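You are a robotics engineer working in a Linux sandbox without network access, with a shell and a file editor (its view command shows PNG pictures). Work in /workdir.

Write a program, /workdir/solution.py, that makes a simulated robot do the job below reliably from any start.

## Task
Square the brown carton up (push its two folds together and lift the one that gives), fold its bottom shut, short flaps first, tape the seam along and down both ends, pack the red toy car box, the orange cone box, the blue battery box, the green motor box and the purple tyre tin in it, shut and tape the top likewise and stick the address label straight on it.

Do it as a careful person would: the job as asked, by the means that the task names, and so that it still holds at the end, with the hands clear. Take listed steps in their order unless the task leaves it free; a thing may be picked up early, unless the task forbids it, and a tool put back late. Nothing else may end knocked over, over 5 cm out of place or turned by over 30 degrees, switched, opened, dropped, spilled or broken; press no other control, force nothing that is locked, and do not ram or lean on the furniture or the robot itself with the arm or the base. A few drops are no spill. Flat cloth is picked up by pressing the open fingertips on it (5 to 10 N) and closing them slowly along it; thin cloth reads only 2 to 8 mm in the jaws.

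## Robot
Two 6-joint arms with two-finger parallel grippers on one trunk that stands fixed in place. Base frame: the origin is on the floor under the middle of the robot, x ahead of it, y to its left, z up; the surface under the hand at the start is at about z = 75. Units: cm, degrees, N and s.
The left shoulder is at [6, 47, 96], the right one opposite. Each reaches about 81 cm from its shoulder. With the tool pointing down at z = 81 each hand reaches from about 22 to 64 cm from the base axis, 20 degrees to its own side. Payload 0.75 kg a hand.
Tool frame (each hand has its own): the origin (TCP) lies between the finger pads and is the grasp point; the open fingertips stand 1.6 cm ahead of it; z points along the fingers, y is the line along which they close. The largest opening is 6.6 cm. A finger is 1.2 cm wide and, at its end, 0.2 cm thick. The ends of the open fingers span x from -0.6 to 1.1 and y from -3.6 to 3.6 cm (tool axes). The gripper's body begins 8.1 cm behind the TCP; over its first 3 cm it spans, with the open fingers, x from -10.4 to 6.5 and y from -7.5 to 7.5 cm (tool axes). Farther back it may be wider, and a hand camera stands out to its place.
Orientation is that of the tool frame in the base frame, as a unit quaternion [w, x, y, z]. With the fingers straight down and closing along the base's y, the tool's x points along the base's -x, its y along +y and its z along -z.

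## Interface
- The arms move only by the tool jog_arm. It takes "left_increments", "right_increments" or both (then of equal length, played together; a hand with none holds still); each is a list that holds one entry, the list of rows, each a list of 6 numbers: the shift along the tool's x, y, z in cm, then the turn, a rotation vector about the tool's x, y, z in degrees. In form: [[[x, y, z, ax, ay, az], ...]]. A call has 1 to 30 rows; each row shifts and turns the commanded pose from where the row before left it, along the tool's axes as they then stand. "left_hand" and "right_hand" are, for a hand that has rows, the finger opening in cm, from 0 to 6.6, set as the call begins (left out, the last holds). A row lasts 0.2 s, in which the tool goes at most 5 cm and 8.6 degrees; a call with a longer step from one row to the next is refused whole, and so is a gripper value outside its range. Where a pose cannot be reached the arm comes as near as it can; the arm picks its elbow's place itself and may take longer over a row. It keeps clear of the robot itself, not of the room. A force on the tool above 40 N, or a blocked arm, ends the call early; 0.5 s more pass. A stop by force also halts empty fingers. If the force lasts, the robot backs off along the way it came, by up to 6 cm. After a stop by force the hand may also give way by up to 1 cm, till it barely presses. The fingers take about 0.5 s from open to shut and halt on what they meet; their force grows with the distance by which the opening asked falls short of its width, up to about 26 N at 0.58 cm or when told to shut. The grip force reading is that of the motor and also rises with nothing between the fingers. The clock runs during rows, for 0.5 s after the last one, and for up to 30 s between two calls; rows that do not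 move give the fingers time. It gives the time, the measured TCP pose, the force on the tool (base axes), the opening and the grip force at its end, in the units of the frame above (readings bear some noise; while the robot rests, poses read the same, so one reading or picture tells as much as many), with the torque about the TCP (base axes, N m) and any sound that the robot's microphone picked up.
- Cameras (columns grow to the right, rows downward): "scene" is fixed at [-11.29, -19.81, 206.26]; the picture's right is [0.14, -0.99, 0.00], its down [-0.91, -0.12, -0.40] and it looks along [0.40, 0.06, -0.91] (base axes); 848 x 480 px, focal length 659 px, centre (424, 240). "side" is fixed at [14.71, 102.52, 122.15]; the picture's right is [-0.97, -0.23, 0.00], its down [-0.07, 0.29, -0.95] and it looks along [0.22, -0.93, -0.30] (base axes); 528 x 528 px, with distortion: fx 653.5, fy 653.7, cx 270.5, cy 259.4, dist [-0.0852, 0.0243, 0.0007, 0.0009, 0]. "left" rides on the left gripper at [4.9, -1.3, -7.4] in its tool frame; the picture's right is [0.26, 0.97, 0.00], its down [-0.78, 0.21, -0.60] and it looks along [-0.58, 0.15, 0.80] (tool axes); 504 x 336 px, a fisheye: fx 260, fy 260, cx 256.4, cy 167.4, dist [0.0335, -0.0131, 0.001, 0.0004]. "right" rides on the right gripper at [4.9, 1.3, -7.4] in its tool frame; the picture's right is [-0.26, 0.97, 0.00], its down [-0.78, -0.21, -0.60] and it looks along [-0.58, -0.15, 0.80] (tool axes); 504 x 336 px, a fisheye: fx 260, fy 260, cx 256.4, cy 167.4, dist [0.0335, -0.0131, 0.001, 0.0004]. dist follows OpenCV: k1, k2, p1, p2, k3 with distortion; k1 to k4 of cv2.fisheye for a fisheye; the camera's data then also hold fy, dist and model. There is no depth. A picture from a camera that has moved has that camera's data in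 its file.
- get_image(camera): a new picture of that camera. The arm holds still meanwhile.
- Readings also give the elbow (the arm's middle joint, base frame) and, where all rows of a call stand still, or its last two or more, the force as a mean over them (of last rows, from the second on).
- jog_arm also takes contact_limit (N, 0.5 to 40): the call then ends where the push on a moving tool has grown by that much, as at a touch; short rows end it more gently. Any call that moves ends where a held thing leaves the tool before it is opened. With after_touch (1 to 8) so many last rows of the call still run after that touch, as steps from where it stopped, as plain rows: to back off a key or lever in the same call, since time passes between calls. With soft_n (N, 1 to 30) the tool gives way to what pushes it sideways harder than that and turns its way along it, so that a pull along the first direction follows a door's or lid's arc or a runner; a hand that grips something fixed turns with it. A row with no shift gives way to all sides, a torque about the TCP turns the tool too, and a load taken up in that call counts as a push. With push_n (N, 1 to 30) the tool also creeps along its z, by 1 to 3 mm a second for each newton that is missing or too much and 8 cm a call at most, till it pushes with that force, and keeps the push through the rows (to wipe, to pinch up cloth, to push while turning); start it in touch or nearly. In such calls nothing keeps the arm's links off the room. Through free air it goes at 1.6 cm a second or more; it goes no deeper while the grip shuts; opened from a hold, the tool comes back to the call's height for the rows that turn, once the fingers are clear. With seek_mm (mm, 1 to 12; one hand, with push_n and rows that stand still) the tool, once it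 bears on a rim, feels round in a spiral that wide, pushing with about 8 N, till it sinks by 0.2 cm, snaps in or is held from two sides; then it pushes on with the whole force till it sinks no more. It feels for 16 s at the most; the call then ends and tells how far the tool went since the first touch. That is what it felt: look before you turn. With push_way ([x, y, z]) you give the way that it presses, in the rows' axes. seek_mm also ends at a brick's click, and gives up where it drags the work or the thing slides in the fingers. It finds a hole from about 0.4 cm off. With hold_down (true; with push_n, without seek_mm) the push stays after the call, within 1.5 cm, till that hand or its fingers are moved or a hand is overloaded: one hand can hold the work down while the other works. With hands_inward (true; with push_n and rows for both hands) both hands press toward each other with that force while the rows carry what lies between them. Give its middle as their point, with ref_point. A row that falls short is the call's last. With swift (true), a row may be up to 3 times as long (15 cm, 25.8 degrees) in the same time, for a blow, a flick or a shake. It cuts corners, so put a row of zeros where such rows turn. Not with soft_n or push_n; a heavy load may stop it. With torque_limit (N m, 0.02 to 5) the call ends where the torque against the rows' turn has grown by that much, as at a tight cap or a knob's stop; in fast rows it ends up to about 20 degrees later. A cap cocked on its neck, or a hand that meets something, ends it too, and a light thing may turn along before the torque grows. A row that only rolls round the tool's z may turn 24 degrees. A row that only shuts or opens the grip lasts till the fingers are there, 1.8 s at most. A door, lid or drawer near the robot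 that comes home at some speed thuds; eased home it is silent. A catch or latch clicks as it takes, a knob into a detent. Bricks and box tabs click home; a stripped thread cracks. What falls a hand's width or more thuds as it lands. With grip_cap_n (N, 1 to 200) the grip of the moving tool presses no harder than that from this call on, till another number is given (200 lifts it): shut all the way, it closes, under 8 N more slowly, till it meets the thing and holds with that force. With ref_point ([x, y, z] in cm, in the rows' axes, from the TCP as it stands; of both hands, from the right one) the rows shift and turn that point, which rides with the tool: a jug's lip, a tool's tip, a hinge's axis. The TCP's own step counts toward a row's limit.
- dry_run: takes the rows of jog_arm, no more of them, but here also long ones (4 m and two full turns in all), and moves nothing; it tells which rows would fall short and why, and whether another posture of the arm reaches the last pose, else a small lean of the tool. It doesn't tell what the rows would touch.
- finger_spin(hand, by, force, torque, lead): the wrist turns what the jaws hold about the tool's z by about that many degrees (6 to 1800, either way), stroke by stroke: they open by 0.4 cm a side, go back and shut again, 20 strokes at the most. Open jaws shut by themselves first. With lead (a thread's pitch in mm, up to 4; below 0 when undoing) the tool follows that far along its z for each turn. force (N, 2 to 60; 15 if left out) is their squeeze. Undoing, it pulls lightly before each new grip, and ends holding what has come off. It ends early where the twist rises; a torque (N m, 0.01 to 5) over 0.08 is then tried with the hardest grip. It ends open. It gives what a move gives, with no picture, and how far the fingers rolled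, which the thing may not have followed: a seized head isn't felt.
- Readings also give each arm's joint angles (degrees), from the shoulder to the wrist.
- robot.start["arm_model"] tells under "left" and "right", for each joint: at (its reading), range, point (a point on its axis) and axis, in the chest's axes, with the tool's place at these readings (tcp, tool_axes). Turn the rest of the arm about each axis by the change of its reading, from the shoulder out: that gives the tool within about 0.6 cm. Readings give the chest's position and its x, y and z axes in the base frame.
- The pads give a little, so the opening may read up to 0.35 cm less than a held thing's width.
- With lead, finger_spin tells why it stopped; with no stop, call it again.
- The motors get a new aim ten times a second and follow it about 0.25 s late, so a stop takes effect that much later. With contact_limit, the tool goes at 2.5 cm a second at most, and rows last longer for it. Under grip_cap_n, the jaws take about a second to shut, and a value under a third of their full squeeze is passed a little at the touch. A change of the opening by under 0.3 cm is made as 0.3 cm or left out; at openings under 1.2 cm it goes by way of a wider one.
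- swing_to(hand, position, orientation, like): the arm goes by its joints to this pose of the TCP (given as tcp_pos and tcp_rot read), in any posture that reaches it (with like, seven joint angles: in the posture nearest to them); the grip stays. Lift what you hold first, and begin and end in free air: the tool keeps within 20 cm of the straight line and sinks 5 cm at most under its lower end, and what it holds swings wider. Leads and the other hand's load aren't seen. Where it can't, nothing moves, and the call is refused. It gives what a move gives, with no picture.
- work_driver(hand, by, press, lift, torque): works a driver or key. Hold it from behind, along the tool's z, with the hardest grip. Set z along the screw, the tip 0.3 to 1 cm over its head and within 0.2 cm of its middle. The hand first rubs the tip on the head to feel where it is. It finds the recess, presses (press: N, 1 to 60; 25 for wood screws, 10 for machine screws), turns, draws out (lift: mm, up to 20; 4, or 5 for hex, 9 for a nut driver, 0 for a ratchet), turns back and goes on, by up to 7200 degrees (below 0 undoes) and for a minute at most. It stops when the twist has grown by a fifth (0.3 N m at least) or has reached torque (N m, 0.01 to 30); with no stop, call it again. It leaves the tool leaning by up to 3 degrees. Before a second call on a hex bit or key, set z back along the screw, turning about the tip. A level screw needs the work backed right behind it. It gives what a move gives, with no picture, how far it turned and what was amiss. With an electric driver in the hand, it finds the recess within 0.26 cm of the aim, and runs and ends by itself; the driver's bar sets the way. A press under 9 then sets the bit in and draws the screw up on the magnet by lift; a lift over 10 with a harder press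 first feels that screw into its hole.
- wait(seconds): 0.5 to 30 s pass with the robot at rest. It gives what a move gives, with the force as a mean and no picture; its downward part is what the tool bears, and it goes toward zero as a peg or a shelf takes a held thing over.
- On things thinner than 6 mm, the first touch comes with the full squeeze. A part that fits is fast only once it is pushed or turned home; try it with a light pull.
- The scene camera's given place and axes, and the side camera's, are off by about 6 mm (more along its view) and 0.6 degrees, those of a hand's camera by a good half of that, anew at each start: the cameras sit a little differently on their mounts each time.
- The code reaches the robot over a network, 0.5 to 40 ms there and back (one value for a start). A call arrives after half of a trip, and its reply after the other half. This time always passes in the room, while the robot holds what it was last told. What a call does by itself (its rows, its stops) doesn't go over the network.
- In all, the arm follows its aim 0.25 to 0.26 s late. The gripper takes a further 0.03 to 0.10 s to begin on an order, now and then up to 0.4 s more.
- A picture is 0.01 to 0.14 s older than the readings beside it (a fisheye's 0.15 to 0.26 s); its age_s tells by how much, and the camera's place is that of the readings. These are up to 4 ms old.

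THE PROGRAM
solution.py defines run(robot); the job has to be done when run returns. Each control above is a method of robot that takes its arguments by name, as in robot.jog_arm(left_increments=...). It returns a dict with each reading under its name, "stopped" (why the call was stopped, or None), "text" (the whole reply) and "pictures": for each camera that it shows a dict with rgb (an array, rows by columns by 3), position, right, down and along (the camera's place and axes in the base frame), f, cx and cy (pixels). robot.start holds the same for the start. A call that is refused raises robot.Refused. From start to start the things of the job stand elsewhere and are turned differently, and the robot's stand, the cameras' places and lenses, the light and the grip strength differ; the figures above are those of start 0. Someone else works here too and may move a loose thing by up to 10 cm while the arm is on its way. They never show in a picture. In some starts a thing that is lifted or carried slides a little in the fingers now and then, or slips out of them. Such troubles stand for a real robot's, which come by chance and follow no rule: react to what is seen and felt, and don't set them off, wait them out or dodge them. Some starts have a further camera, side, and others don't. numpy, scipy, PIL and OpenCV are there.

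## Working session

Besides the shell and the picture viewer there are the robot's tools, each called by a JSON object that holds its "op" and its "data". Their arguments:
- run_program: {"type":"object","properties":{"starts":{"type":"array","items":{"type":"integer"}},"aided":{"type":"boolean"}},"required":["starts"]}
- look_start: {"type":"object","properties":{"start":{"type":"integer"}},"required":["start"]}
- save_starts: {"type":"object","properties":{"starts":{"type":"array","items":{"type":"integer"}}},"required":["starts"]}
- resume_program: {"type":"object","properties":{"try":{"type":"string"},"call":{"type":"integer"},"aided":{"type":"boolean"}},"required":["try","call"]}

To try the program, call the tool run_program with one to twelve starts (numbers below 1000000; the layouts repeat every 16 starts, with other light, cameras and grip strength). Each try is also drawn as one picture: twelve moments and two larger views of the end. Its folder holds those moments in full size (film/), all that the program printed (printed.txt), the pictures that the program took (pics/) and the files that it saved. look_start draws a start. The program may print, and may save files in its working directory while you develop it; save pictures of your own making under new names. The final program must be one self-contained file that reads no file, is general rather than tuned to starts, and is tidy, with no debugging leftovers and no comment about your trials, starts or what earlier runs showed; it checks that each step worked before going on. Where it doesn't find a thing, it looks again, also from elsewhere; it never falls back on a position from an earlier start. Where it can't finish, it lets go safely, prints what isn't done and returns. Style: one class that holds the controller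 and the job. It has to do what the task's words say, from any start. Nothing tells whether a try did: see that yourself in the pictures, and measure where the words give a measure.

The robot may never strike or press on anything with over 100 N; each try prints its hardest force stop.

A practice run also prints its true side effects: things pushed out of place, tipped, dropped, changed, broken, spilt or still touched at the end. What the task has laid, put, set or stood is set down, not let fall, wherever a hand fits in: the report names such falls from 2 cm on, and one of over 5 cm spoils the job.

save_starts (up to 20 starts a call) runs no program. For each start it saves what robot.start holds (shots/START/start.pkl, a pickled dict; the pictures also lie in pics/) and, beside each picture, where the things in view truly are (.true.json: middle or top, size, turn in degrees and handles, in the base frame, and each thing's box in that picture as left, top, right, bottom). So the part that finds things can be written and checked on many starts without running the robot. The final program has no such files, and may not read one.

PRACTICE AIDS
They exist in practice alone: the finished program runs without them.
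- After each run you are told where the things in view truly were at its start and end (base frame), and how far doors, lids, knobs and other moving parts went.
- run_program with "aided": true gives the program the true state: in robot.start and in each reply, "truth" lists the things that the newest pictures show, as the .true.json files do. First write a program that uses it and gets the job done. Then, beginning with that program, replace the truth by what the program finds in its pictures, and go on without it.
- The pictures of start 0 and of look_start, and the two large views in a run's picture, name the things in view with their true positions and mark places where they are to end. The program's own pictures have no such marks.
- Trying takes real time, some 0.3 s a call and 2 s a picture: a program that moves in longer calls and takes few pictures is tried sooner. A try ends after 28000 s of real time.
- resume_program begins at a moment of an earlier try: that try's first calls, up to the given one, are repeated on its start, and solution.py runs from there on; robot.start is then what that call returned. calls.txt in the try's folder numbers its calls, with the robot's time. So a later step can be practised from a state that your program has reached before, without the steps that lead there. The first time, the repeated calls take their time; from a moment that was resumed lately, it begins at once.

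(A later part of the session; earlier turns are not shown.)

```bash
cd /workdir && cat p/35_flaps.py p/40_tape.py p/45_pack.py p/90_run.py
```

```text
    # ------------------------------------------------------------ folding an end shut

    def on_near_flap(self, angle, off=0.0):
        """The left hand's pose with its shut fingers on the near short flap at this angle, or so far off it."""
        radius, out = np.interp(angle, (30, 100), (5.2, 3.9)), 0.3 + off
        pose = self.finger((-11.3 + radius * sin(angle) - out * cos(angle), np.interp(angle, (40, 90), (-0.5, 1)),
                            radius * cos(angle) + out * sin(angle)), pointing(-25, 42, -60))
        force = 0 if off else np.interp(angle, (0, 35), (0, 4))
        return pushing(pose, self.body()[1] @ (force * vec(cos(angle), 0, -sin(angle))))

    def on_far_flap(self, angle, radius=None, off=0.0):
        """The right hand's pose with the farther of its open fingers on the far short flap at this angle, or so far off it."""
        radius, lean = radius or np.interp(angle, (30, 95), (5.5, 6.6)), np.interp(angle, (20, 90), (28, 12))
        pose = self.finger((11.3 - radius * sin(angle) + (0.3 + off) * cos(angle), np.interp(angle, (40, 90), (-1.5, -3.2)),
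                            radius * cos(angle) + (0.2 + off) * sin(angle)), turn(X, lean) @ WEDGE, 3.3)
        force = 0 if off else np.interp(angle - self.upper[0], (0, 35, 105), (0, 26, 38)) / radius
        return pushing(pose, self.body()[1] @ (force * vec(-cos(angle), 0, -sin(angle))))

    def wedging(self, along, high, force=0):
        """The right hand's pose with its open fingers between the short flaps' edges."""
        return pushing(self.finger((along, -3.6, high), pointing(0, 86, 90)), -force * Z)

    def on_long_flap(self, hand, angle, force=0.0, up=0.0, along=None):
        """The pose with the flank of the shut fingers on the edge of the hand's long flap, bearing down on it."""
        side, level = SIDE[hand], self.body()[1]
        axes = level @ pointing(-78 * side, np.interp(angle, (55, 85), (15, 26)), 180)
        edge = self.at(along or (-5.5 if hand == 'left' else 0), side * 7.7 * (1 - sin(angle)), 0.45 + 7.7 * cos(angle) + 0.17 * sin(angle) + up)
        return pushing((edge - axes @ vec(-1.2, 0, -0.4), axes), -force * Z)

    def fold_shut(self):
        """Folds the upper end's short flaps in and holds them down till a long flap is over them; creases both long flaps."""
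        def crease(hand, first, last):
            self.move(**{hand: [self.on_long_flap(hand, angle, np.interp(angle, (35, 60, 85), (8.5, 6, 5.5)))
                                for angle in range(first, last + 1, 5)]}, step=0.7)

        def let_go(hand):
            self.move(**{hand: [self.on_long_flap(hand, angle, np.interp(angle, (45, 80), (0, 4))) for angle in range(80, 34, -5)]
                         + [self.on_long_flap(hand, 20, up=3), shifted(self.on_long_flap(hand, 0, up=6), 4 * SIDE[hand] * Y)]}, step=1.5)

        self.find_carton()
        near = [self.on_near_flap(min(angle + max(angle - 50, 0) / 3, 102)) for angle in range(-15, 106, 8)]
        far = [self.on_far_flap(angle) for angle in range(-15, 106, 8)]
        self.travel(left=self.on_near_flap(-25, 3), right=shifted(self.on_far_flap(max(self.upper[0] - 30, -15)), 4.5 * Z),
                    left_hand=0, right_hand=6.6)
        if self.upper[0]:       # a creased far flap cannot bear against the near one; pressed down, it pins the carton
            self.move(left=near[0], right=[self.on_far_flap(angle, 3.8) for angle in range(20, 101, 10)], step=1)
            self.say('pinned')
            self.move(left=near, step=1)
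            self.say('near')
            self.move(right=[self.on_far_flap(90, 3.8, 1.5), self.on_far_flap(80, 6.2, 2), self.on_far_flap(85, 6.2)], step=1)
        else:
            self.move(left=near, right=far[:-2], step=1)
        self.say('short flaps')
        self.move(right=[self.wedging(1.6, -0.4, 4), self.wedging(1.0, -1.8, 4)], step=0.7)
        self.say('far down')
        self.move(right=self.wedging(0, -3, 4), step=0.5)
        self.say('wedge')
        self.move(left=[self.on_near_flap(90, 1.5), self.on_near_flap(30, 5), self.on_near_flap(20, 9)],
                  step=1.5)
        self.say('wedged')
        self.travel(left=self.on_long_flap('left', 0, up=3))
        self.move(left=self.on_long_flap('left', 0), step=1)
        crease('left', 0, 40)
        self.say('left 40')
        self.move(right=[self.wedging(0, -2), self.wedging(0, 11), shifted(self.wedging(0, 15), -7 * Y)], step=2)
        self.say('out')
        crease('left', 45, 85)
        self.say('left 85')
        let_go('left')
        self.note(UPRIGHT, (90, 90, 42, 0), self.lower)
        self.find_carton()
        self.travel(right=self.on_long_flap('right', 0, up=3), right_hand=0)
        self.move(right=self.on_long_flap('right', 0), step=1)
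        crease('right', 0, 40)
        self.say('right 40')
        crease('right', 45, 85)
        self.say('right 85')
        let_go('right')
        self.note(UPRIGHT, (90, 90, 40, 40), self.lower)


    def on_face(self, angle, off=0.0):
        """The right hand's pose with its shut fingertips on the creased right flap at this angle, or so far off it."""
        out, force = 0.65 + off, 0 if off else np.interp(angle, (40, 90), (0, 8))
        pose = self.finger((5.5, 5 * sin(angle) - out * cos(angle) - 7.7, 0.45 + 5 * cos(angle) + out * sin(angle)),
                           pointing(80, 55, 180))
        return pushing(pose, self.body()[1] @ (force * vec(0, cos(angle), -sin(angle))))

    def holding(self, along, across, high, force=0, dip=23):
        """The left hand's pose with its shut fingers laid over the long flaps."""
        return pushing(self.finger((along, across, 1.35 + high), pointing(-80, dip, 180)), -force * Z)

    def hold_shut(self):
        """Closes both long flaps, the right one ahead, and leaves the left hand pressing on their seam."""
        self.find_carton()
        self.travel(left=self.on_long_flap('left', 20, up=3, along=-3), right=self.on_face(20, 3), left_hand=0, right_hand=0)
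        angles = range(30, 91, 5)
        self.move(left=[self.on_long_flap('left', angle, np.interp(angle, (35, 85), (0, 6)), along=-3) for angle in angles],
                  right=[self.on_face(min(30 + 1.3 * (angle - 30), 90)) for angle in angles], step=0.7)
        self.say('closed')
        self.move(left=[self.holding(-3, -2.4, 0, 8), self.holding(-3, -2.4, 0, 19)], step=0.5)
        self.move(right=[self.on_face(90, 0.5), self.on_face(90, 3), shifted(self.on_face(90, 7), -12 * Y)], step=2)
        self.say('held')
        self.note(UPRIGHT, SHUT, self.lower)

    # ------------------------------------------------------------ the tape gun

    def on_gun(self, place, angle=0):
        """The right hand's pose on the handle of the gun at this place, with the gun tipped up on its roller."""
        pivot = vec(11.6, GUN_GRASP[1], 0)
        return within(place, pivot + turn(Y, angle) @ (GUN_GRASP - pivot)), turn(Z, place[2]) @ DOWN

    def note_gun(self, roller, swing):
        """Takes the gun to be held with its roller at this point of the tool, swung down by this angle between the pads."""
        self.swing, self.contact['right'] = swing, roller
        axes = DOWN.T @ turn(Y, swing)
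        self.load['right'] = roller + (np.vstack([block(s.min(0), s.max(0), 3) for s in BULK['tape gun']]) - ROLLER) @ axes.T
        self.weight['right'] = [(roller + axes @ (GUN_MIDDLE - ROLLER), 3.6 * Z)]

    def sight_gun(self):
        """Learns from above how the gun sits in the hand; tells how far off it was."""
        (point, axes), roller = self.pose('right'), self.contact['right']

        def model(at):
            return [point + axes @ roller + (at[0], at[1], 0) + (points - ROLLER) @ (axes @ DOWN.T @ turn(Y, at[2])).T
                    for points in GUN]

        at, share = fit([self.look('scene')], 'amber', model, vec(0, 0, self.swing), vec(0.7, 0.7, 3))
        if share < 0.4:
            raise RuntimeError('the tape gun is not in the hand')
        self.note_gun(roller + at[:2] @ axes[:2], at[2])
        self.say('sighted', at, share)
        return np.linalg.norm(at[:2])

    def take_gun(self):
        """Grips the handle lightly and lifts it, so that the gun swings down between the pads; then grips hard."""
        self.travel(right=self.viewpoint('right', spot(self.place['tape gun'])[0] - 8 * X, pointing(45, 70), 30), right_hand=5)
        self.find('tape gun', [self.look('scene'), self.look('right')])
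        place = self.place['tape gun']
        self.travel(right=shifted(self.on_gun(place), 5 * Z))
        self.move(right=self.on_gun(place), step=1.5)
        self.grip('right', 0, rows=7, touching=['right'], grip_cap_n=9)
        self.gun_home = self.place.pop('tape gun')
        self.move(right=[pushing(self.on_gun(place, angle), 2 * Z) for angle in range(5, 41, 5)], step=1)
        self.grip('right', 0, touching=['right'], grip_cap_n=200)
        self.note_gun(DOWN.T @ turn(Y, 42) @ (ROLLER - GUN_GRASP) + 0.5 * Z, 42)
        self.move(right=shifted(self.on_gun(place, 42), 5 * Z), step=1)
        self.say('lifted', self.opening('right'))

    def return_gun(self):
        place = self.gun_home
        self.travel(right=aloft(0))
        self.move(right=shifted(self.on_gun(place, self.swing), 6 * Z))
        self.move(right=self.on_gun(place, self.swing), step=1)
        self.weight['right'], self.load['right'], self.contact['right'] = [], np.zeros((0, 3)), TIP
        self.move(right=[self.on_gun(place, angle) for angle in np.linspace(self.swing, 0, 8)], step=1, touching=['right'])
        self.say('laid')
        self.grip('right', 5)
        self.move(right=shifted(self.on_gun(place), 8 * Z), step=2)
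        self.place['tape gun'] = place

    # ------------------------------------------------------------ taping

    def rolling(self, along, high, lean, force=(0, 0), across=0.0):
        """The right hand's pose with the roller over the seam's line, pressing with a force along the seam and upward."""
        level = self.body()[1]
        axes = level @ turn(Y, -lean) @ np.column_stack([-Z, X, -Y]) @ turn(Y, -self.swing) @ DOWN
        return pushing((self.at(along, across, high) - axes @ self.contact['right'], axes), level @ vec(force[0], 0, force[1]))

    def line_up(self, *where):
        """Brings the roller over the seam's line, by sight."""
        for _ in range(3):
            self.move(right=self.rolling(*where))
            if self.sight_gun() < 0.4:
                break
        self.move(right=self.rolling(*where))

    def tape(self):
        """Holds the upper end shut and rolls tape up its far wall, along its seam and down its near wall."""
        wall, top, depth = 12.45, 1.9, -4.8
        self.find_carton([self.look('scene')], 3)
        self.move(right=self.rolling(4, 3, 15, across=-20), step=2, angle=5)
        self.move(right=self.rolling(8.5, top + 3.5, 15, across=-12))
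        self.line_up(8.5, top + 3.5, 15)
        self.move(right=self.rolling(8.5, top + 1.5, 15))
        sunk = self.touch('right', self.rolling(8.5, top + 1.5, 15), most=4.5) - 1.5
        self.note_gun(self.contact['right'] + sunk * self.aim['right'][1][2], self.swing)
        self.say('felt', sunk)
        self.line_up(8.5, top + 1.2, 15)
        self.move(right=[self.rolling(wall + 1.2, top + 1.2, 20), self.rolling(wall + 1.2, depth, 5), self.rolling(wall, depth, 5)], step=1.5)
        self.move(right=self.rolling(wall, depth, 5, (-6, 0)), step=0.6)
        self.say('far wall', self.last['right_torque'], self.opening('right'))
        self.move(right=self.rolling(wall, -0.3, 12, (-6, 0)), step=0.6)
        self.say('far edge', self.last['right_torque'], self.opening('right'))
        self.move(right=[self.rolling(wall, -0.3, 12), self.rolling(wall + 1, 0, 15), self.rolling(wall + 0.5, top + 1, 20),
                         self.rolling(10.5, top + 1, 15)], step=1)
        self.move(right=[self.rolling(10.5, top, 15), self.rolling(10.5, top, 15, (0, -8)), self.rolling(3.5, top, 5, (0, -8))], step=0.6)
        self.say('top')
        self.move(left=[self.holding(-3, -2.4, 0), self.holding(-3, -2.4, 2), self.holding(0, 5, 2, dip=35), self.holding(0, 5, 0, dip=35),
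                        self.holding(0, 5, 0, 19, 35)], step=1)
        self.say('shifted')
        self.move(right=[self.rolling(-10.5, top, 12, (0, -8))], step=0.6)
        self.say('near edge')
        self.move(right=[self.rolling(-10.5, top, 12), self.rolling(-11, top + 4, 12), self.rolling(-6, top + 4, 12, across=-15)], step=2)
        for pose in (aloft(90), aloft(-130), self.rolling(-wall - 2, top + 6, 60, across=-8)):
            self.travel(right=pose)
        self.line_up(-wall - 2, top + 2, 60)
        self.move(right=[self.rolling(-wall - 1.5, -0.3, 60), self.rolling(-wall, -0.3, 60)], step=1)
        self.move(right=self.rolling(-wall, -0.3, 60, (6.5, 0)), step=0.6)
        self.say('near wall', self.last['right_torque'], self.opening('right'))
        self.move(right=self.rolling(-wall, depth, 60, (6.5, 0)), step=0.6)
        self.say('near foot', self.last['right_torque'], self.opening('right'))
        self.move(right=[self.rolling(-wall, depth, 60), self.rolling(-wall - 2, depth, 60), self.rolling(-wall - 2, top + 6, 60, across=-8)], step=1.5)
        self.travel(right=aloft(-130))
        self.move(left=[self.holding(0, 5, 0, dip=35), self.holding(0, 7, 5, dip=35)], step=1)
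        self.say('taped')

    # ------------------------------------------------------------ packing

    def relay(self):
        """The place on the table at which the left hand leaves a thing for the right."""
        return vec(self.place['table'][0] + 7, min(2, self.tray_edge() - 6), -90)

    def on_thing(self, hand, name, place, up=0.0):
        """The hand's pose round a thing at this place, or so far above; the hand points along the place's heading."""
        along = 3.3 - abs(SLOTS[name][1]) if hand == 'right' else -0.3
        return within(place, (along, 0, GOODS[name][2] - 0.3 + up)), pointing(place[2], 61)

    def holds(self, hand):
        return 2.3 < self.opening(hand) < 5.3

    def pick(self, hand, name):
        """Takes a thing up by its sides; tells whether the hand has it."""
        length, width, height = GOODS[name]
        for _ in range(4):
            place, middle = self.place[name].copy(), -50 if hand == 'left' else 80
            if length == width:
                place[2] = self.place.get('red box', self.relay())[2] if hand == 'left' else 90
            place[2] = (place[2] - middle + 90) % 180 + middle - 90
            self.travel(**{hand: self.on_thing(hand, name, place, 8), hand + '_hand': 6.6})
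            if self.find(name, [self.look(hand), self.look('scene')]) < 1:
                break
        place[:2] = self.place[name][:2]
        self.move(**{hand: self.on_thing(hand, name, place, 3), hand + '_hand': min(width + 2, 6.6)}, step=2)
        if self.go(**{hand: self.on_thing(hand, name, place)}, step=1):
            self.grip(hand, 0, touching=[hand], grip_cap_n=200)
        self.say('gripped', name, self.opening(hand))
        if not self.holds(hand):
            self.grip(hand, min(width + 2, 6.6))
        self.move(**{hand: self.on_thing(hand, name, place, 6)}, step=1.5)
        if not self.holds(hand) or self.opening(hand) > width + 1.5:
            return False
        point, axes = self.on_thing(hand, name, place)
        self.load[hand] = (within(place, LOOKS[name][1][0]) - point) @ axes
        del self.place[name]
        return True

    def put(self, hand, name, place, base, over):
        """Sets the thing down from so high over a place, on what has this height; tells whether it was still held."""
        self.travel(**{hand: self.on_thing(hand, name, place, over)})
        self.move(**{hand: self.on_thing(hand, name, place, base + 1.5)}, step=1.5)
        self.say('over', name, self.opening(hand))
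        self.move(**{hand: self.on_thing(hand, name, place, base)}, step=0.7, touching=[hand])
        held, self.load[hand], self.place[name] = self.holds(hand), np.zeros((0, 3)), place
        self.say('down', name, self.opening(hand))
        self.grip(hand, self.opening(hand) + 1.2)
        self.move(**{hand: self.on_thing(hand, name, place, over)}, step=2)
        return held

    def pack(self):
        for name, (along, across, base) in SLOTS.items():
            self.stand_back('right')
            while not (self.pick('left', name) and self.put('left', name, self.relay(), 0, 7)):
                raise RuntimeError('lost')
            self.find_carton()
            self.park('left')
            if not self.pick('right', name):
                raise RuntimeError('lost')
            slot = vec(*self.at(along, across, 0)[:2], self.place['carton'][2] + 90 * np.sign(across))
            self.put('right', name, slot, base + 1.0, 20.5)
            del self.place[name]

    def pull_in(self):
        """Slides the packed carton to the bench."""
        self.find_carton()
        self.carry(0, 10, self.bench(), lift=0.2)
    STAGES = ['get_bearings', 'square_up', 'lock_square', 'stand_up', 'fold_shut', 'hold_shut', 'take_gun', 'tape', 'return_gun', 'tip_forward', 'turn_over', 'pack', 'pull_in', 'fold_shut', 'hold_shut', 'take_gun', 'tape', 'return_gun']
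```

```bash
cd /workdir && cat p/95_dev.py p/mock.py p/mockpatch.py p/x; cat x/insp.py; cat s/f.py s/g6.py; cat dev/m; ls runs | tail -15
```

```text
import pickle, glob, os, time
np.set_printoptions(precision=1, suppress=True, linewidth=200)


class Counter:
    def __init__(s, robot): s.r = robot; s.n = 0; s.start = robot.start; s.Refused = getattr(robot, 'Refused', Exception); s.truth = {}
    def __getattr__(s, k):
        def f(**a):
            out = getattr(s.r, k)(**a); s.n += 1
            if k == 'get_image': s.truth.update({t['name']: dict(t, n=s.n) for t in out.get('truth', [])})
            elif out.get('stopped') and 'contact_limit' not in a: print('   STOP', s.n, out['stopped'][:60])
            if out.get('sound'): print('   SOUND', s.n, out['sound'])
            return out
        return f


class Dev(Packer):
    def told(s, since=0):
        T = {n: t for n, t in s.robot.truth.items() if t['n'] > since}; c = T.get('brown carton')
        return (f"C{c['centre']} {c.get('yaw')} t{c.get('tilt')} " if c else '') + ' '.join(sorted(f"{n.split()[2][0]}{n.split()[3][0]}={t['now']:.0f}" for n, t in T.items() if n.startswith('brown') and 'now' in t and abs(t['now']) > 1 and n[13:] not in ('back wall',)))
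    def gun_truth(s, n):
        t = s.robot.truth.get('red tape gun')
        if 'tape gun' in s.place or not t or t['n'] <= n or 'handles' not in t: return ''
        p, R = s.pose('right'); c = vec(*t['handles'][0]); w = vec(*t['centre']) - c; a = unit(np.cross(w, R[:, 1])); h = turn(a, -11.3) @ unit(w); b = np.cross(a, h)
        P = c + 23.3 * h - 2.7 * b; m, K = s.body(); ht = R.T @ h
        return f"roller{(P - m) @ K - RIM * Z} lean {np.degrees(np.arcsin(h @ K[:, :2]))} swing {heading((-ht[0], ht[2])):.1f} off{R.T @ (P - p) - s.contact['right']}"
    def say(s, *a, cams=('scene',)):
        if 'MOCK' in globals() or not VERBOSE: return
        n = s.robot.n
        for c in cams: s.log.append(('say', a[0], {k: v for k, v in s.look(c).items() if k != 'tint'}, {h: s.pose(h) for h in SIDE}, s.gains, dict(s.robot.truth)))
        print(f' #{n}', *[np.round(v, 2) if isinstance(v, (float, np.ndarray)) else {k: round(float(w), 2) for k, w in v.items()} if isinstance(v, dict) else v for v in a], *[f"{h[0]}{s.lag(h)}" for h in SIDE], s.told(n), s.gun_truth(n))
    def find(s, name, views, *a, **k):
        if 'MOCK' in globals(): return 0
        r = Packer.find(s, name, views, *a, **k)
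        if s.stage != 'get_bearings': s.log.append((name, s.place[name], s.looks[name], [{k: v for k, v in p.items() if k != 'tint'} for p in views], s.gains, dict(s.robot.truth)))
        if VERBOSE and s.stage != 'get_bearings': print(f' #{s.robot.n} found', name, s.place[name], f'{r:.1f}', s.told(s.robot.n - 6) if name == 'carton' else '')
        return r


def saved_state(start):
    best = []
    for folder in sorted(glob.glob('/workdir/runs/*/calls.txt'))[-40:]:
        times = {int(l.split()[0]): float(l.split()[1]) for l in open(folder) if l[0].isdigit()}
        for path in glob.glob(folder[:-9] + 'state_*.pkl'):
            n = int(path.split('_')[-1][:-4])
            if abs(times.get(n, -9) - start['t']) < 0.3:
                st = pickle.load(open(path, 'rb'))
                best.append((abs(times[n] - start['t']) + sum(np.linalg.norm(forward(h, np.delete(start[h + '_joint angles'], 2) + st['offset'][h])[0] - st['aim'][h][0]) for h in SIDE), path, n))
    return min(best)[1:]


def run(robot):
    resumed = 'MOCK' not in globals() and 'arm_model' not in robot.start or robot.start.get('t', 1) > 0
    d = Dev.__new__(Dev) if resumed else Dev(Counter(robot)); d.log = []; first = 0
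    if 'MOCK' in globals(): robot.prepare(d); first = 1
    elif resumed:
        d.robot = Counter(robot); path, n = saved_state(robot.start); print('from', path[14:]); state = pickle.load(open(path, 'rb')); d.__dict__.update(state); d.robot.n = n; d.last = d.robot.wait(seconds=0.5)
        first = Packer.STAGES.index(state['stage']) + 1 if state['stage'] in Packer.STAGES else 0
        if 'STEP' in globals(): first = STEP
        elif 'index' in state and Packer.STAGES[state['index']:][:1] == [state['stage']]: first = state['index'] + 1
    try:
        for d.index, d.stage in list(enumerate(Packer.STAGES))[first:]:
            if 'MOCK' in globals(): robot.stage = f'{d.index} {d.stage}'
            getattr(d, d.stage)()
            if 'MOCK' not in globals():
                pickle.dump({k: v for k, v in d.__dict__.items() if k not in ('robot', 'log', 'last')}, open(f'state_{d.robot.n}.pkl', 'wb')); print(f'== {d.stage} #{d.robot.n} t={d.last["t"]:.0f}')
    except RuntimeError as e: print('FAIL', d.stage, d.robot.n, e)
    finally:
        if 'MOCK' not in globals(): pickle.dump(d.log, open('finds.pkl', 'wb'))
"""mock.py [-v] [starts]: ideal kinematics, no world; per stage: least joint leeway, arm gap, room to things"""
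import pickle, sys, os, collections
from scipy.spatial import cKDTree
import numpy as np
class Robot:
    def __init__(s, start, g):
        s.g = g; s.st = start; s.start = pickle.load(open(f'/workdir/shots/{start % 16}/start.pkl', 'rb')); s.t = 0; s.stage = ''
        s.q = {h: np.delete(g['vec'](*s.start[h + '_joint angles']), 2) for h in g['SIDE']}
        s.c = {h: g['forward'](h, s.q[h] + g['lead'](h, s.q[h], 0)) for h in s.q}; s.o = {h: 6.6 for h in s.q}; s.w = {h: 0 for h in s.q}
        s.worst = collections.defaultdict(lambda: dict(lim=(99,), arms=(99,), room=(99,), speed=(99,)))
    def prepare(s, d):
        s.d = d; d.place.update(pickle.load(open('/workdir/s/places.pkl', 'rb'))[s.st % 16]); s.stage = 'park'; d.park()
    def read(s):
        r = dict(t=s.t, stopped=None, text='')
        for h in s.q: r.update({h + '_force': [0, 0, 0], h + '_torque': [0, 0, 0], h + '_opening': s.o[h], h + '_finger_force': 0, h + '_joint angles': np.insert(s.q[h], 2, 0)})
        return r
    def note(s, k, v, *a):
        if v < s.worst[s.stage][k][0]: s.worst[s.stage][k] = (round(float(v), 1), *a)
    def pts(s, h):
        pose, J, _ = s.g['links'](h, s.q[h]); return np.vstack([s.g['hand_points'](pose, s.o[h]), s.d.load[h] @ pose[1].T + pose[0]]), np.vstack([np.linspace(J[1], J[2], 12), np.linspace(J[2], J[3], 12)])
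    def jog_arm(s, **k):
        g = s.g; n = max(len(k.get(h + '_increments', [[]])[0]) for h in s.q); assert 1 <= n <= 30
        for h in s.q: s.o[h] = k.get(h + '_hand', s.o[h])
        ln = next(f.f_lineno for f in iter(lambda f=[sys._getframe()]: f.__setitem__(0, f[0].f_back) or f[0], None) if f.f_code.co_name not in ('f', 'send', 'go', 'move', 'travel', 'grip', 'touch', 'park', 'stand_back', '_touch', '<lambda>'))
        for i in range(n if 'contact_limit' not in k else (n + 1) // 2):
            for h in s.q:
                if h + '_increments' not in k: continue
                r = np.array(k[h + '_increments'][0][i]); assert np.linalg.norm(r[:3]) <= 5 and np.linalg.norm(r[3:]) <= 8.6
                p, R = s.c[h]; s.c[h] = (p + R @ r[:3], R @ g['spin'](r[3:])); q = g['inverse'](h, s.c[h])
                if q is None: s.note('lim', -99, h[0], ln); continue
                q0 = s.q[h]; s.w[h] = np.clip(s.w[h] + (q - g['lead'](h, q, s.w[h]) - s.q[h]) / .1, -1, 1); s.q[h] = q - g['lead'](h, q, s.w[h])
                qq = q.copy(); qq[4] = abs(q[4]); m = np.minimum(qq - g['LIMITS'][0], g['LIMITS'][1] - qq); s.note('lim', m.min(), h[0], int(m.argmin()), ln); s.note('speed', -np.abs(s.q[h] - q0).max(), h[0], ln)
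                if i % 2 == 0 or i == n - 1:
                    P, A = s.pts(h); P = P[np.linalg.norm(P - s.c[h][0], axis=1) > 5.5]
                    ign = ['carton'] + getattr(s.d, 'handled', []); v = min(s.d.room(P, *ign), P[:, 2].min() - 75, s.d.room(A[6:], *ign) - 3)
                    if v < s.worst[s.stage]['room'][0]: s.note('room', v, h[0], ln, min([(P[:, 2].min() - 75, 'top')] + [(min(s.d.room(P, *(set(s.d.place) - {n})), s.d.room(A[6:], *(set(s.d.place) - {n})) - 3), n[:4]) for n in s.d.place if n not in ign])[1])
            if i % 2 == 0 or i == n - 1:
                a, b = [s.pts(h) for h in s.q]
                s.note('arms', min(cKDTree(a[0]).query(b[0])[0].min(), cKDTree(a[0]).query(b[1])[0].min() - 3.5, cKDTree(b[0]).query(a[1])[0].min() - 3.5), ln)
        s.t += .2 * n + .5; r = s.read(); r['stopped'] = 'touch' if 'contact_limit' in k else None; return r
    def swing_to(s, hand, position, orientation, like):
        g = s.g; s.q[hand] = np.delete(like, 2); s.c[hand] = (np.array(position), g['Rotation'].from_quat(np.roll(orientation, -1)).as_matrix()); return s.read()
    def get_image(s, camera): return dict(pictures={camera: dict(s.start['pictures'][camera], rgb=np.zeros((8, 8, 3)))})
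    def wait(s, seconds): s.t += seconds; return s.read()
def one(st):
    g = {'MOCK': 1}; exec(compile(open('/workdir/solution.py').read(), 'solution', 'exec'), g); exec(open('/workdir/p/mockpatch.py').read(), g)
    g['print'] = lambda *a, **k: print(st, *a, flush=True); r = Robot(st, g); g['run'](r); return dict(r.worst), r.t
if __name__ == '__main__':
    from multiprocessing import Pool
    os.chdir('/tmp'); sts = list(map(int, sys.argv[1:] or range(16))); R = Pool(2).map(one, sts)
    for stage in list(dict.fromkeys(k for w, _ in R for k in w))[-int(os.environ.get('N', 0)):]:
        print(f'{stage:14s}', *[f"{k}={min((w[stage][k], st) for (w, _), st in zip(R, sts) if stage in w)}".replace("'", '').replace(' ', '') for k in ('lim', 'arms', 'room', 'speed')])
    print('time', round(max(t for _, t in R)))
def _touch(s, hand, pose, way=-Z, most=3, needed=True):
    s.move(**{hand: pose}); return 0
Packer.touch = _touch
_mr = Packer.make_room
def _make_room(s):
    import sys
    def find(name, *a, **k):
        b = sys._getframe(1).f_locals.get('best')
        if name == 'carton' and b is not None: s.place[name] = b
    s.find = find; _mr(s); del s.find
Packer.make_room = _make_room

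_lag = Packer.lag
def _lag2(s, hand):
    import sys
    if sys._getframe(1).f_code.co_name == 'tip_forward': return vec(0, .6 * SIDE[hand], 0) * (sys._getframe(1).f_locals['gap'] < -.5)
    return vec(0, -1, 0) if sys._getframe(1).f_code.co_name == 'raise_fold' else _lag(s, hand)
Packer.lag = _lag2
_tip = Packer.tip
def _tip2(s, hand, across=0.0):
    import sys
    p = _tip(s, hand, across)
    return p - 2 * Y if sys._getframe(1).f_code.co_name == 'apart' and hand == 'right' and p[2] > 80 else p
Packer.tip = _tip2
Packer.find_carton = lambda s, views=None, reach=12: (views or s.stand_back(), 90)[1]
Packer.sight_gun = lambda s: 0
_pick = Packer.pick
def _pick2(s, hand, name):
    s.handled = [name, 'tray']; s.opening = lambda h: 3.5; return _pick(s, hand, name)
Packer.pick = _pick2
#!/bin/bash
# x NAME [FROM CALL [STEP]] : build with an experiment appended
cd /workdir; n=$1; shift; p/b "$@"; cat x/$n.py >> solution.py
def exp(s):
    s.find_carton()
    target = s.at(11.4, 0, -3)
    s.travel(right=easiest('right', [s.viewpoint('right', target, s.body()[1] @ pointing(az, dip, roll), d) for d in (24,) for az, dip, roll in ((100, 30, -135), (90, 30, -135), (80, 30, -135), (70, 30, -135))]))
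    s.say('far', s.reading('right'), cams=('right', 'scene'))
    v = s.log[-2][2]; print('camera', (v['position'] - s.body()[0]) @ s.body()[1])
    ims = []
    for seen, mid, ax, half in ((v, s.at(11.4, 0, -4.6), np.column_stack([Y, -Z, X]), (9, 7)), (s.log[-1][2], s.at(-11.4, 0, -4.6), np.column_stack([-Y, -Z, X]), (9, 7)), (s.log[-1][2], s.at(0, 0, .6), np.column_stack([X, -Y, Z]), (13, 7))):
        ims.append(sample(seen, grid(mid, s.body()[1] @ ax, half, 20)))
    cv2.imwrite('/workdir/v/a.png', (np.hstack(ims)[..., ::-1] * 1.5).clip(0, 255).astype('uint8'))
    cv2.imwrite('/workdir/v/b.png', v['rgb'][..., ::-1])
Dev.exp = exp; Packer.STAGES = ['exp']
import pickle, time
exec(open('/workdir/s/map.py').read())
exec(open('/workdir/s/v.py').read().split("def bright")[1].join(["def bright", ""]).split("TOP =")[0])
def logs(pattern):
    for f in sorted(glob.glob(f'/workdir/runs/{pattern}/finds.pkl')):
        for e in pickle.load(open(f, 'rb')): yield f.split('/')[-2], e
def ready(views, gains):
    for v in views: v['tint'] = tint(v['rgb'], gains[v['name']])
    return views
def draw(seen, solids, colour=None, pad=25):
    im = bright(seen['rgb']) if colour is None else np.dstack([((likeness(seen, colour) + 1) * 127).astype('uint8')] * 3)
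    P = pixel(seen, np.vstack(solids)); lo = np.maximum(P.min(0) - pad, 0).astype(int); hi = np.minimum(P.max(0) + pad, im.shape[1::-1]).astype(int)
    k = 330 / max(hi - lo); im = cv2.resize(np.ascontiguousarray(im[lo[1]:hi[1], lo[0]:hi[0]]), None, fx=k, fy=k, interpolation=cv2.INTER_CUBIC)
    for s in solids:
        if len(s) == 4: s = np.vstack([np.linspace(s[i], s[j], 8) for i, j in ((0, 1), (1, 3), (3, 2), (2, 0))]); p = pixel(seen, s)
        else: p = cv2.convexHull(pixel(seen, s).astype('float32'))[:, 0]
        cv2.polylines(im, [np.round(((p - lo + .5) * k - .5) * 8).astype('int32')], True, (0, 255, 255), 1, cv2.LINE_AA, 3)
    return im
exec(open('/workdir/s/f.py').read())
import sys
ims=[cv2.putText(bright(e[2]['rgb']).copy(),e[1],(3,14),0,.5,(0,255,255)) for run,e in logs(sys.argv[1]) if e[0]=='say' and e[2]['name']==sys.argv[2]]
ims=[ims[int(i)] for i in sys.argv[3:]] or ims
tile(ims,3)
#!/usr/bin/env python3
"""m [-r RUNPREFIX] [-o out] cols width cam/i,j,k[/x0,y0,x1,y1] ...   (cam: scene side left right film or a glob of saved files; index 'a' = all, 'i:j' slice; start pictures left out)"""
import sys, cv2, numpy as np, os, glob
a = sys.argv[1:]; run = ''; out = '/workdir/v/a.png'
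while a[0].startswith('-'):
    if a[0] == '-r': run = a[1]
    if a[0] == '-o': out = '/workdir/v/' + a[1] + '.png'
    a = a[2:]
run = sorted(glob.glob(f'/workdir/runs/{run}*'))[-1]
cols, w = int(a[0]), int(a[1]); ims = []
if os.path.exists(out): os.remove(out)
for spec in a[2:]:
    cam, *r = spec.split('/')
    if cam == 'film': fs = sorted(glob.glob(f'{run}/film/*.png'))
    elif cam in ('scene', 'side', 'left', 'right'): fs = [f for f in sorted(glob.glob(f'{run}/pics/*_{cam}.png'), key=lambda f: int(os.path.basename(f).split('_')[0])) if '/000_' not in f]
    else: fs = sorted(glob.glob(f'{run}/{cam}.png') + glob.glob(f'{run}/{cam}.jpg'))
    sel = []
    for i in (r[0] if r else 'a').split(','):
        if i == 'a': sel += fs
        elif ':' in i: sel += fs[slice(*[int(v) if v else None for v in i.split(':')])]
        elif -len(fs) <= int(i) < len(fs): sel.append(fs[int(i)])
    for f in sel:
        im = cv2.imread(f)
        if len(r) > 1:
            x0, y0, x1, y1 = map(int, r[1].split(',')); im = im[y0:y1, x0:x1]
        g = im.astype(float) / 255
        im = (np.clip(g / max(np.percentile(g, 99), .3), 0, 1) ** 0.75 * 255).astype('uint8')
        im = cv2.resize(im, (w, round(im.shape[0] * w / im.shape[1])), interpolation=cv2.INTER_CUBIC if w > im.shape[1] else cv2.INTER_AREA)
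        cv2.putText(im, os.path.basename(f)[:-4], (4, 14), 0, .5, (0, 255, 255), 1)
        ims.append(im)
rows = []
for i in range(0, len(ims), cols):
    r = ims[i:i + cols]; h = max(m.shape[0] for m in r)
    r = np.hstack([np.pad(m, ((0, h - m.shape[0]), (0, 0), (0, 0))) for m in r]); rows.append(np.pad(r, ((0, 0), (0, cols * w - r.shape[1]), (0, 0))))
cv2.imwrite(out, np.vstack(rows)); print(run, len(ims), np.vstack(rows).shape)
073_start0
073_start11
073_start12
074_start0
074_start11
074_start12
075_start11
075_start12
075_start3
076_start11
077_start11
078_start11
079_start11
080_start11
081_start11
```

```bash
cd /workdir && sed -i 's/def holding(self, along, across, high, force=0, dip=23)/def holding(self, along, across, high, force=0, dip=28)/' p/35_flaps.py && p/b && N=8 python p/mock.py 0 3 7 11 15; ls runs/081_start11; tail -5 runs/081_start11/printed.txt
```

```text
10 turn_over   lim=((8.3,r,5,884),0) arms=((23.8,926),0) room=((0.6,r,884,plat),11) speed=((-11.5,r,882),0)
11 pack        lim=((6.4,l,4,1177),7) arms=((22.5,1167),11) room=((-1.7,l,1173,tabl),11) speed=((-18.3,l,1177),7)
12 pull_in     lim=((31.4,r,4,1212),0) arms=((14.5,888),0) room=((12.6,r,882,tape),0) speed=((-10.0,r,882),11)
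13 fold_shut   lim=((16.6,l,4,960),0) arms=((0.8,960),0) room=((2.5,l,979,plat),11) speed=((-11.7,l,970),11)
14 hold_shut   lim=((15.5,l,1,1025),15) arms=((5.7,1028),3) room=((4.3,l,1025,top),0) speed=((-8.3,r,1023),3)
15 take_gun    lim=((29.3,r,2,1064),11) arms=((16.2,1064),11) room=((-3.2,r,1074,tabl),15) speed=((-10.1,r,1067),0)
16 tape        lim=((15.6,r,4,1133),0) arms=((1.7,1126),0) room=((-2.6,r,1109,tabl),15) speed=((-7.2,r,1100),0)
17 return_gun  lim=((15.8,r,4,1079),0) arms=((17.7,1079),0) room=((-4.0,r,1081,tabl),15) speed=((-6.8,r,1079),0)
time 818
calls.txt
film
film.png
finds.pkl
pics
printed.txt
solution.py
state_246.pkl
state_262.pkl
 #252 found carton [ 38.8 -12.8  -1.2] 0.6 C[38.5, -5.3, 86.4] -92.0 t93 bb=90 fb=90 rw=87
 #252 square [ 38.8 -12.6  -1.1  87.8] l[-0.2  0.3  0. ] r[-0.1 -0.1 -0.1]  
 #256 taken 0.27 l[-0.2  0.4  0.2] r[ 0.1  0.1 -0.1] C[38.4, -5.3, 86.4] -92.0 t93 bb=90 lw=87 rb=90 rw=87 
 #259 carried 0.24 l[-0.2  0.4  0.2] r[ 0.2 -0.2  0.1] C[35.4, -9.5, 80.3] 0.0 t90 bb=90 rb=90 rw=87 
== turn_over #262 t=455
```

{"op": "resume_program", "data": {"try": "081_start11", "call": 246, "aided": true}}

```text
start 11: the program ran to its end; ended at 983 s after 395 calls; force stops 0; side effects: none; picture: runs/082_start11/film.png
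truly, at the start (base frame, cm): brown carton middle [41.1, -3.0, 75.2], turned -92.0 degrees; red toy car box middle [27.7, 29.3, 77.2], turned -90.0 degrees; brown carton inside top [36.6, -2.9, 82.8], turned -92.0 degrees; orange cone box middle [35.1, 29.7, 77.0], turned -90.0 degrees; blue battery box middle [42.0, 26.5, 77.2], turned -90.0 degrees; green motor box middle [36.1, 18.5, 76.9], turned -90.0 degrees; purple tyre tin middle [28.1, 18.1, 77.2], turned -90.0 degrees; address label middle [53.8, 17.8, 82.5], turned -86.0 degrees; grey order tray middle [34.5, 24.5, 75.6], turned -90.0 degrees; brown carton left bottom flap middle [32.7, 0.8, 75.8], turned to 0.0 degrees (shut 90.0, open 0.0); brown carton front bottom flap middle [32.2, -2.7, 75.2], turned to 0.0 degrees (shut 90.0, open 0.0); brown carton left wall middle [41.2, 0.5, 75.8], turned to 2.0 degrees (shut 90.0, open 0.0); label feeder middle [56.4, 18.0, 78.7], turned -86.0 degrees; remote control middle [56.2, 44.0, 76.3], turned -86.0 degrees; brown carton back bottom flap middle [31.8, -17.7, 76.1], turned to 0.0 degrees (shut 90.0, open 0.0); brown carton left top flap middle [49.7, 0.2, 75.8], turned to 0.0 degrees (shut 90.0, open 0.0)
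truly, at the end (base frame, cm): brown carton middle [39.1, -6.1, 80.2], turned -8.0 degrees; red toy car box middle [40.8, -11.5, 80.6], turned -98.0 degrees; brown carton inside top [38.1, -13.7, 75.8], turned -8.0 degrees; address label middle [53.8, 17.8, 82.5], turned -86.0 degrees; brown carton front top flap middle [38.6, -9.8, 85.3], turned to 90.0 degrees (shut 90.0, open 0.0); red tape gun middle [43.2, -40.6, 77.9], turned 6.0 degrees; brown carton left top flap middle [30.9, -12.7, 84.9], turned to 89.7 degrees (shut 90.0, open 0.0); brown carton right top flap middle [45.5, -14.7, 84.9], turned to 89.7 degrees (shut 90.0, open 0.0); brown carton back top flap middle [37.8, -17.5, 85.3], turned to 89.8 degrees (shut 90.0, open 0.0); brown carton front bottom flap middle [38.6, -9.8, 75.2], turned to 90.0 degrees (shut 90.0, open 0.0); brown carton left wall middle [27.1, -12.2, 80.2], turned to 89.0 degrees (shut 90.0, open 0.0); brown carton right wall middle [49.3, -15.2, 80.2], turned to 89.0 degrees (shut 90.0, open 0.0); brown carton left bottom flap middle [30.9, -12.7, 75.5], turned to 89.7 degrees (shut 90.0, open 0.0); brown carton right bottom flap middle [45.5, -14.7, 75.5], turned to 89.7 degrees (shut 90.0, open 0.0); brown carton back wall middle [37.3, -21.3, 80.2], turned to 91.0 degrees (shut 90.0, open 0.0); brown carton back bottom flap middle [37.8, -17.5, 75.2], turned to 90.0 degrees (shut 90.0, open 0.0)
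truly, parts that move: brown carton left bottom flap turns from 90 (shut) to 0 (open) degrees: 0 at the start, 0 to 90 on the way, 89.7 at the end; brown carton front bottom flap turns from 90 (shut) to 0 (open) degrees: 0 at the start, 0 to 90.3 on the way, 90 at the end; brown carton left wall turns from 90 (shut) to 0 (open) degrees: 2 at the start, 2 to 89.1 on the way, 89 at the end; brown carton back bottom flap turns from 90 (shut) to 0 (open) degrees: 0 at the start, 0 to 90.1 on the way, 90 at the end; brown carton left top flap turns from 90 (shut) to 0 (open) degrees: 0 at the start, 0 to 108.8 on the way, 89.7 at the end; brown carton right bottom flap turns from 90 (shut) to 0 (open) degrees: 90 at the start, 89.7 to 90 on the way, 89.7 at the end; brown carton right wall turns from 90 (shut) to 0 (open) degrees: 87.4 at the start, 87.4 to 89.1 on the way, 89 at the end; brown carton back wall turns from 90 (shut) to 0 (open) degrees: 92.6 at the start, 90.9 to 92.6 on the way, 91 at the end
  -0.2]
 #603 far wall [-0.26, -0.74, -0.08] 2.19 l[-0.2 -0.2  0.8] r[-0.3  0.1 -0.1] C[39.1, -6.1, 80.2] -8.0 t90 bb=90 bt=90 fb=90 ft=88 lb=90 lt=90 lw=89 rb=90 rt=90 rw=89 roller[12.4 -0.  -4.7] lean [5.8 0.8] swing 42.6 off[ 0.   0.5 -0.1]
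 #605 far edge [-0.07, -0.63, 0.14] 2.19 l[-0.2 -0.2  0.8] r[-0.5  0.2 -0.2] C[39.1, -6.1, 80.2] -8.0 t90 bb=90 bt=90 fb=90 ft=88 lb=90 lt=90 lw=89 rb=90 rt=90 rw=89 roller[12.4  0.2 -0.3] lean [13.1  1. ] swing 42.9 off[ 0.1  0.9 -0. ]
 #608 top l[-0.2 -0.2  0.8] r[ 0.  -0.1  0.4] C[39.1, -6.1, 80.2] -8.0 t90 bb=90 bt=90 fb=90 ft=88 lb=90 lt=90 lw=89 rb=90 rt=90 rw=89 roller[4.3 0.4 2.4] lean [7.  2.1] swing 43.8 off[0.4 0.5 0.3]
 #610 shifted l[0.2 0.  0.6] r[-0.2 -0.1  0.4] C[39.1, -6.1, 80.2] -8.0 t90 bb=90 bt=90 fb=90 ft=88 lb=90 lt=90 lw=89 rb=90 rt=90 rw=89 roller[3.9 0.3 2.4] lean [6.3 2. ] swing 43.6 off[0.3 0.4 0.2]
 #612 near edge l[0.2 0.  0.6] r[-0.1 -0.1  0.2] C[39.1, -6.1, 80.2] -8.0 t90 bb=90 bt=90 fb=90 ft=90 lb=90 lt=90 lw=89 rb=90 rt=90 rw=89 roller[-10.2   0.5   2.2] lean [12.8  1.5] swing 43.6 off[0.5 0.4 0.4]
 #620 sighted [ 0.5  0.7 42.4] 0.8600205 l[0.1 0.1 0.5] r[-0.  -0.2 -0.1] C[39.1, -6.1, 80.2] -8.0 t90 bb=90 bt=90 fb=90 ft=90 lb=90 lt=90 lw=89 rb=90 rt=90 rw=89 roller[-14.7   0.7   3.8] lean [59.2  1.5] swing 43.3 off[ 0.5 -0.3 -0.3]
 #623 sighted [-0.1  0.1 42.6] 0.8453641 l[0.1 0.1 0.5] r[ 0.1 -0.1 -0.3] C[39.1, -6.1, 80.2] -8.0 t90 bb=90 bt=90 fb=90 ft=90 lb=90 lt=90 lw=89 rb=90 rt=90 rw=89 roller[-14.9  -0.    3.9] lean [59.6  0.8] swing 43.4 off[ 0.5 -0.2 -0.4]
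 #627 near wall [0.02, 0.96, 0.05] 2.19 l[0.1 0.1 0.5] r[ 0.2 -0.   0.2] C[39.1, -6.1, 80.2] -8.0 t90 bb=90 bt=90 fb=90 ft=90 lb=90 lt=90 lw=89 rb=90 rt=90 rw=89 roller[-13.1  -0.   -0.3] lean [57.7  0.9] swing 43.5 off[ 0.5 -0.8 -0.5]
 #629 near foot [-0.05, 1.06, 0.0] 2.19 l[0.1 0.1 0.5] r[ 0.4 -0.2  0.3] C[39.1, -6.1, 80.2] -8.0 t90 bb=90 bt=90 fb=90 ft=90 lb=90 lt=90 lw=89 rb=90 rt=90 rw=89 roller[-13.1  -0.4  -4.9] lean [57.1  0.3] swing 43.3 off[ 0.6 -1.2 -0.6]
 #633 taped l[-0.1  0.1 -0.3] r[-0.2 -0.1  0.1] C[39.1, -6.1, 80.2] -8.0 t90 bb=90 bt=90 fb=90 ft=90 lb=90 lt=90 lw=89 rb=90 rt=90 rw=89 roller[ -8.7 -18.1  17.5] lean [-33.5  26. ] swing 45.0 off[0.3 0.1 0.2]
== tape #634 t=967
 #638 laid l[-0.1  0.2 -0.1] r[-0.1 -0.2  0. ] C[39.1, -6.1, 80.2] -8.0 t90 bb=90 bt=90 fb=90 ft=90 lb=90 lt=90 lw=89 rb=90 rt=90 rw=89 roller[ 22.3 -28.3  -6.8] lean [78.1 11.9] swing -0.3 off[-18.3  -3.6  -1.2]
== return_gun #641 t=983
```

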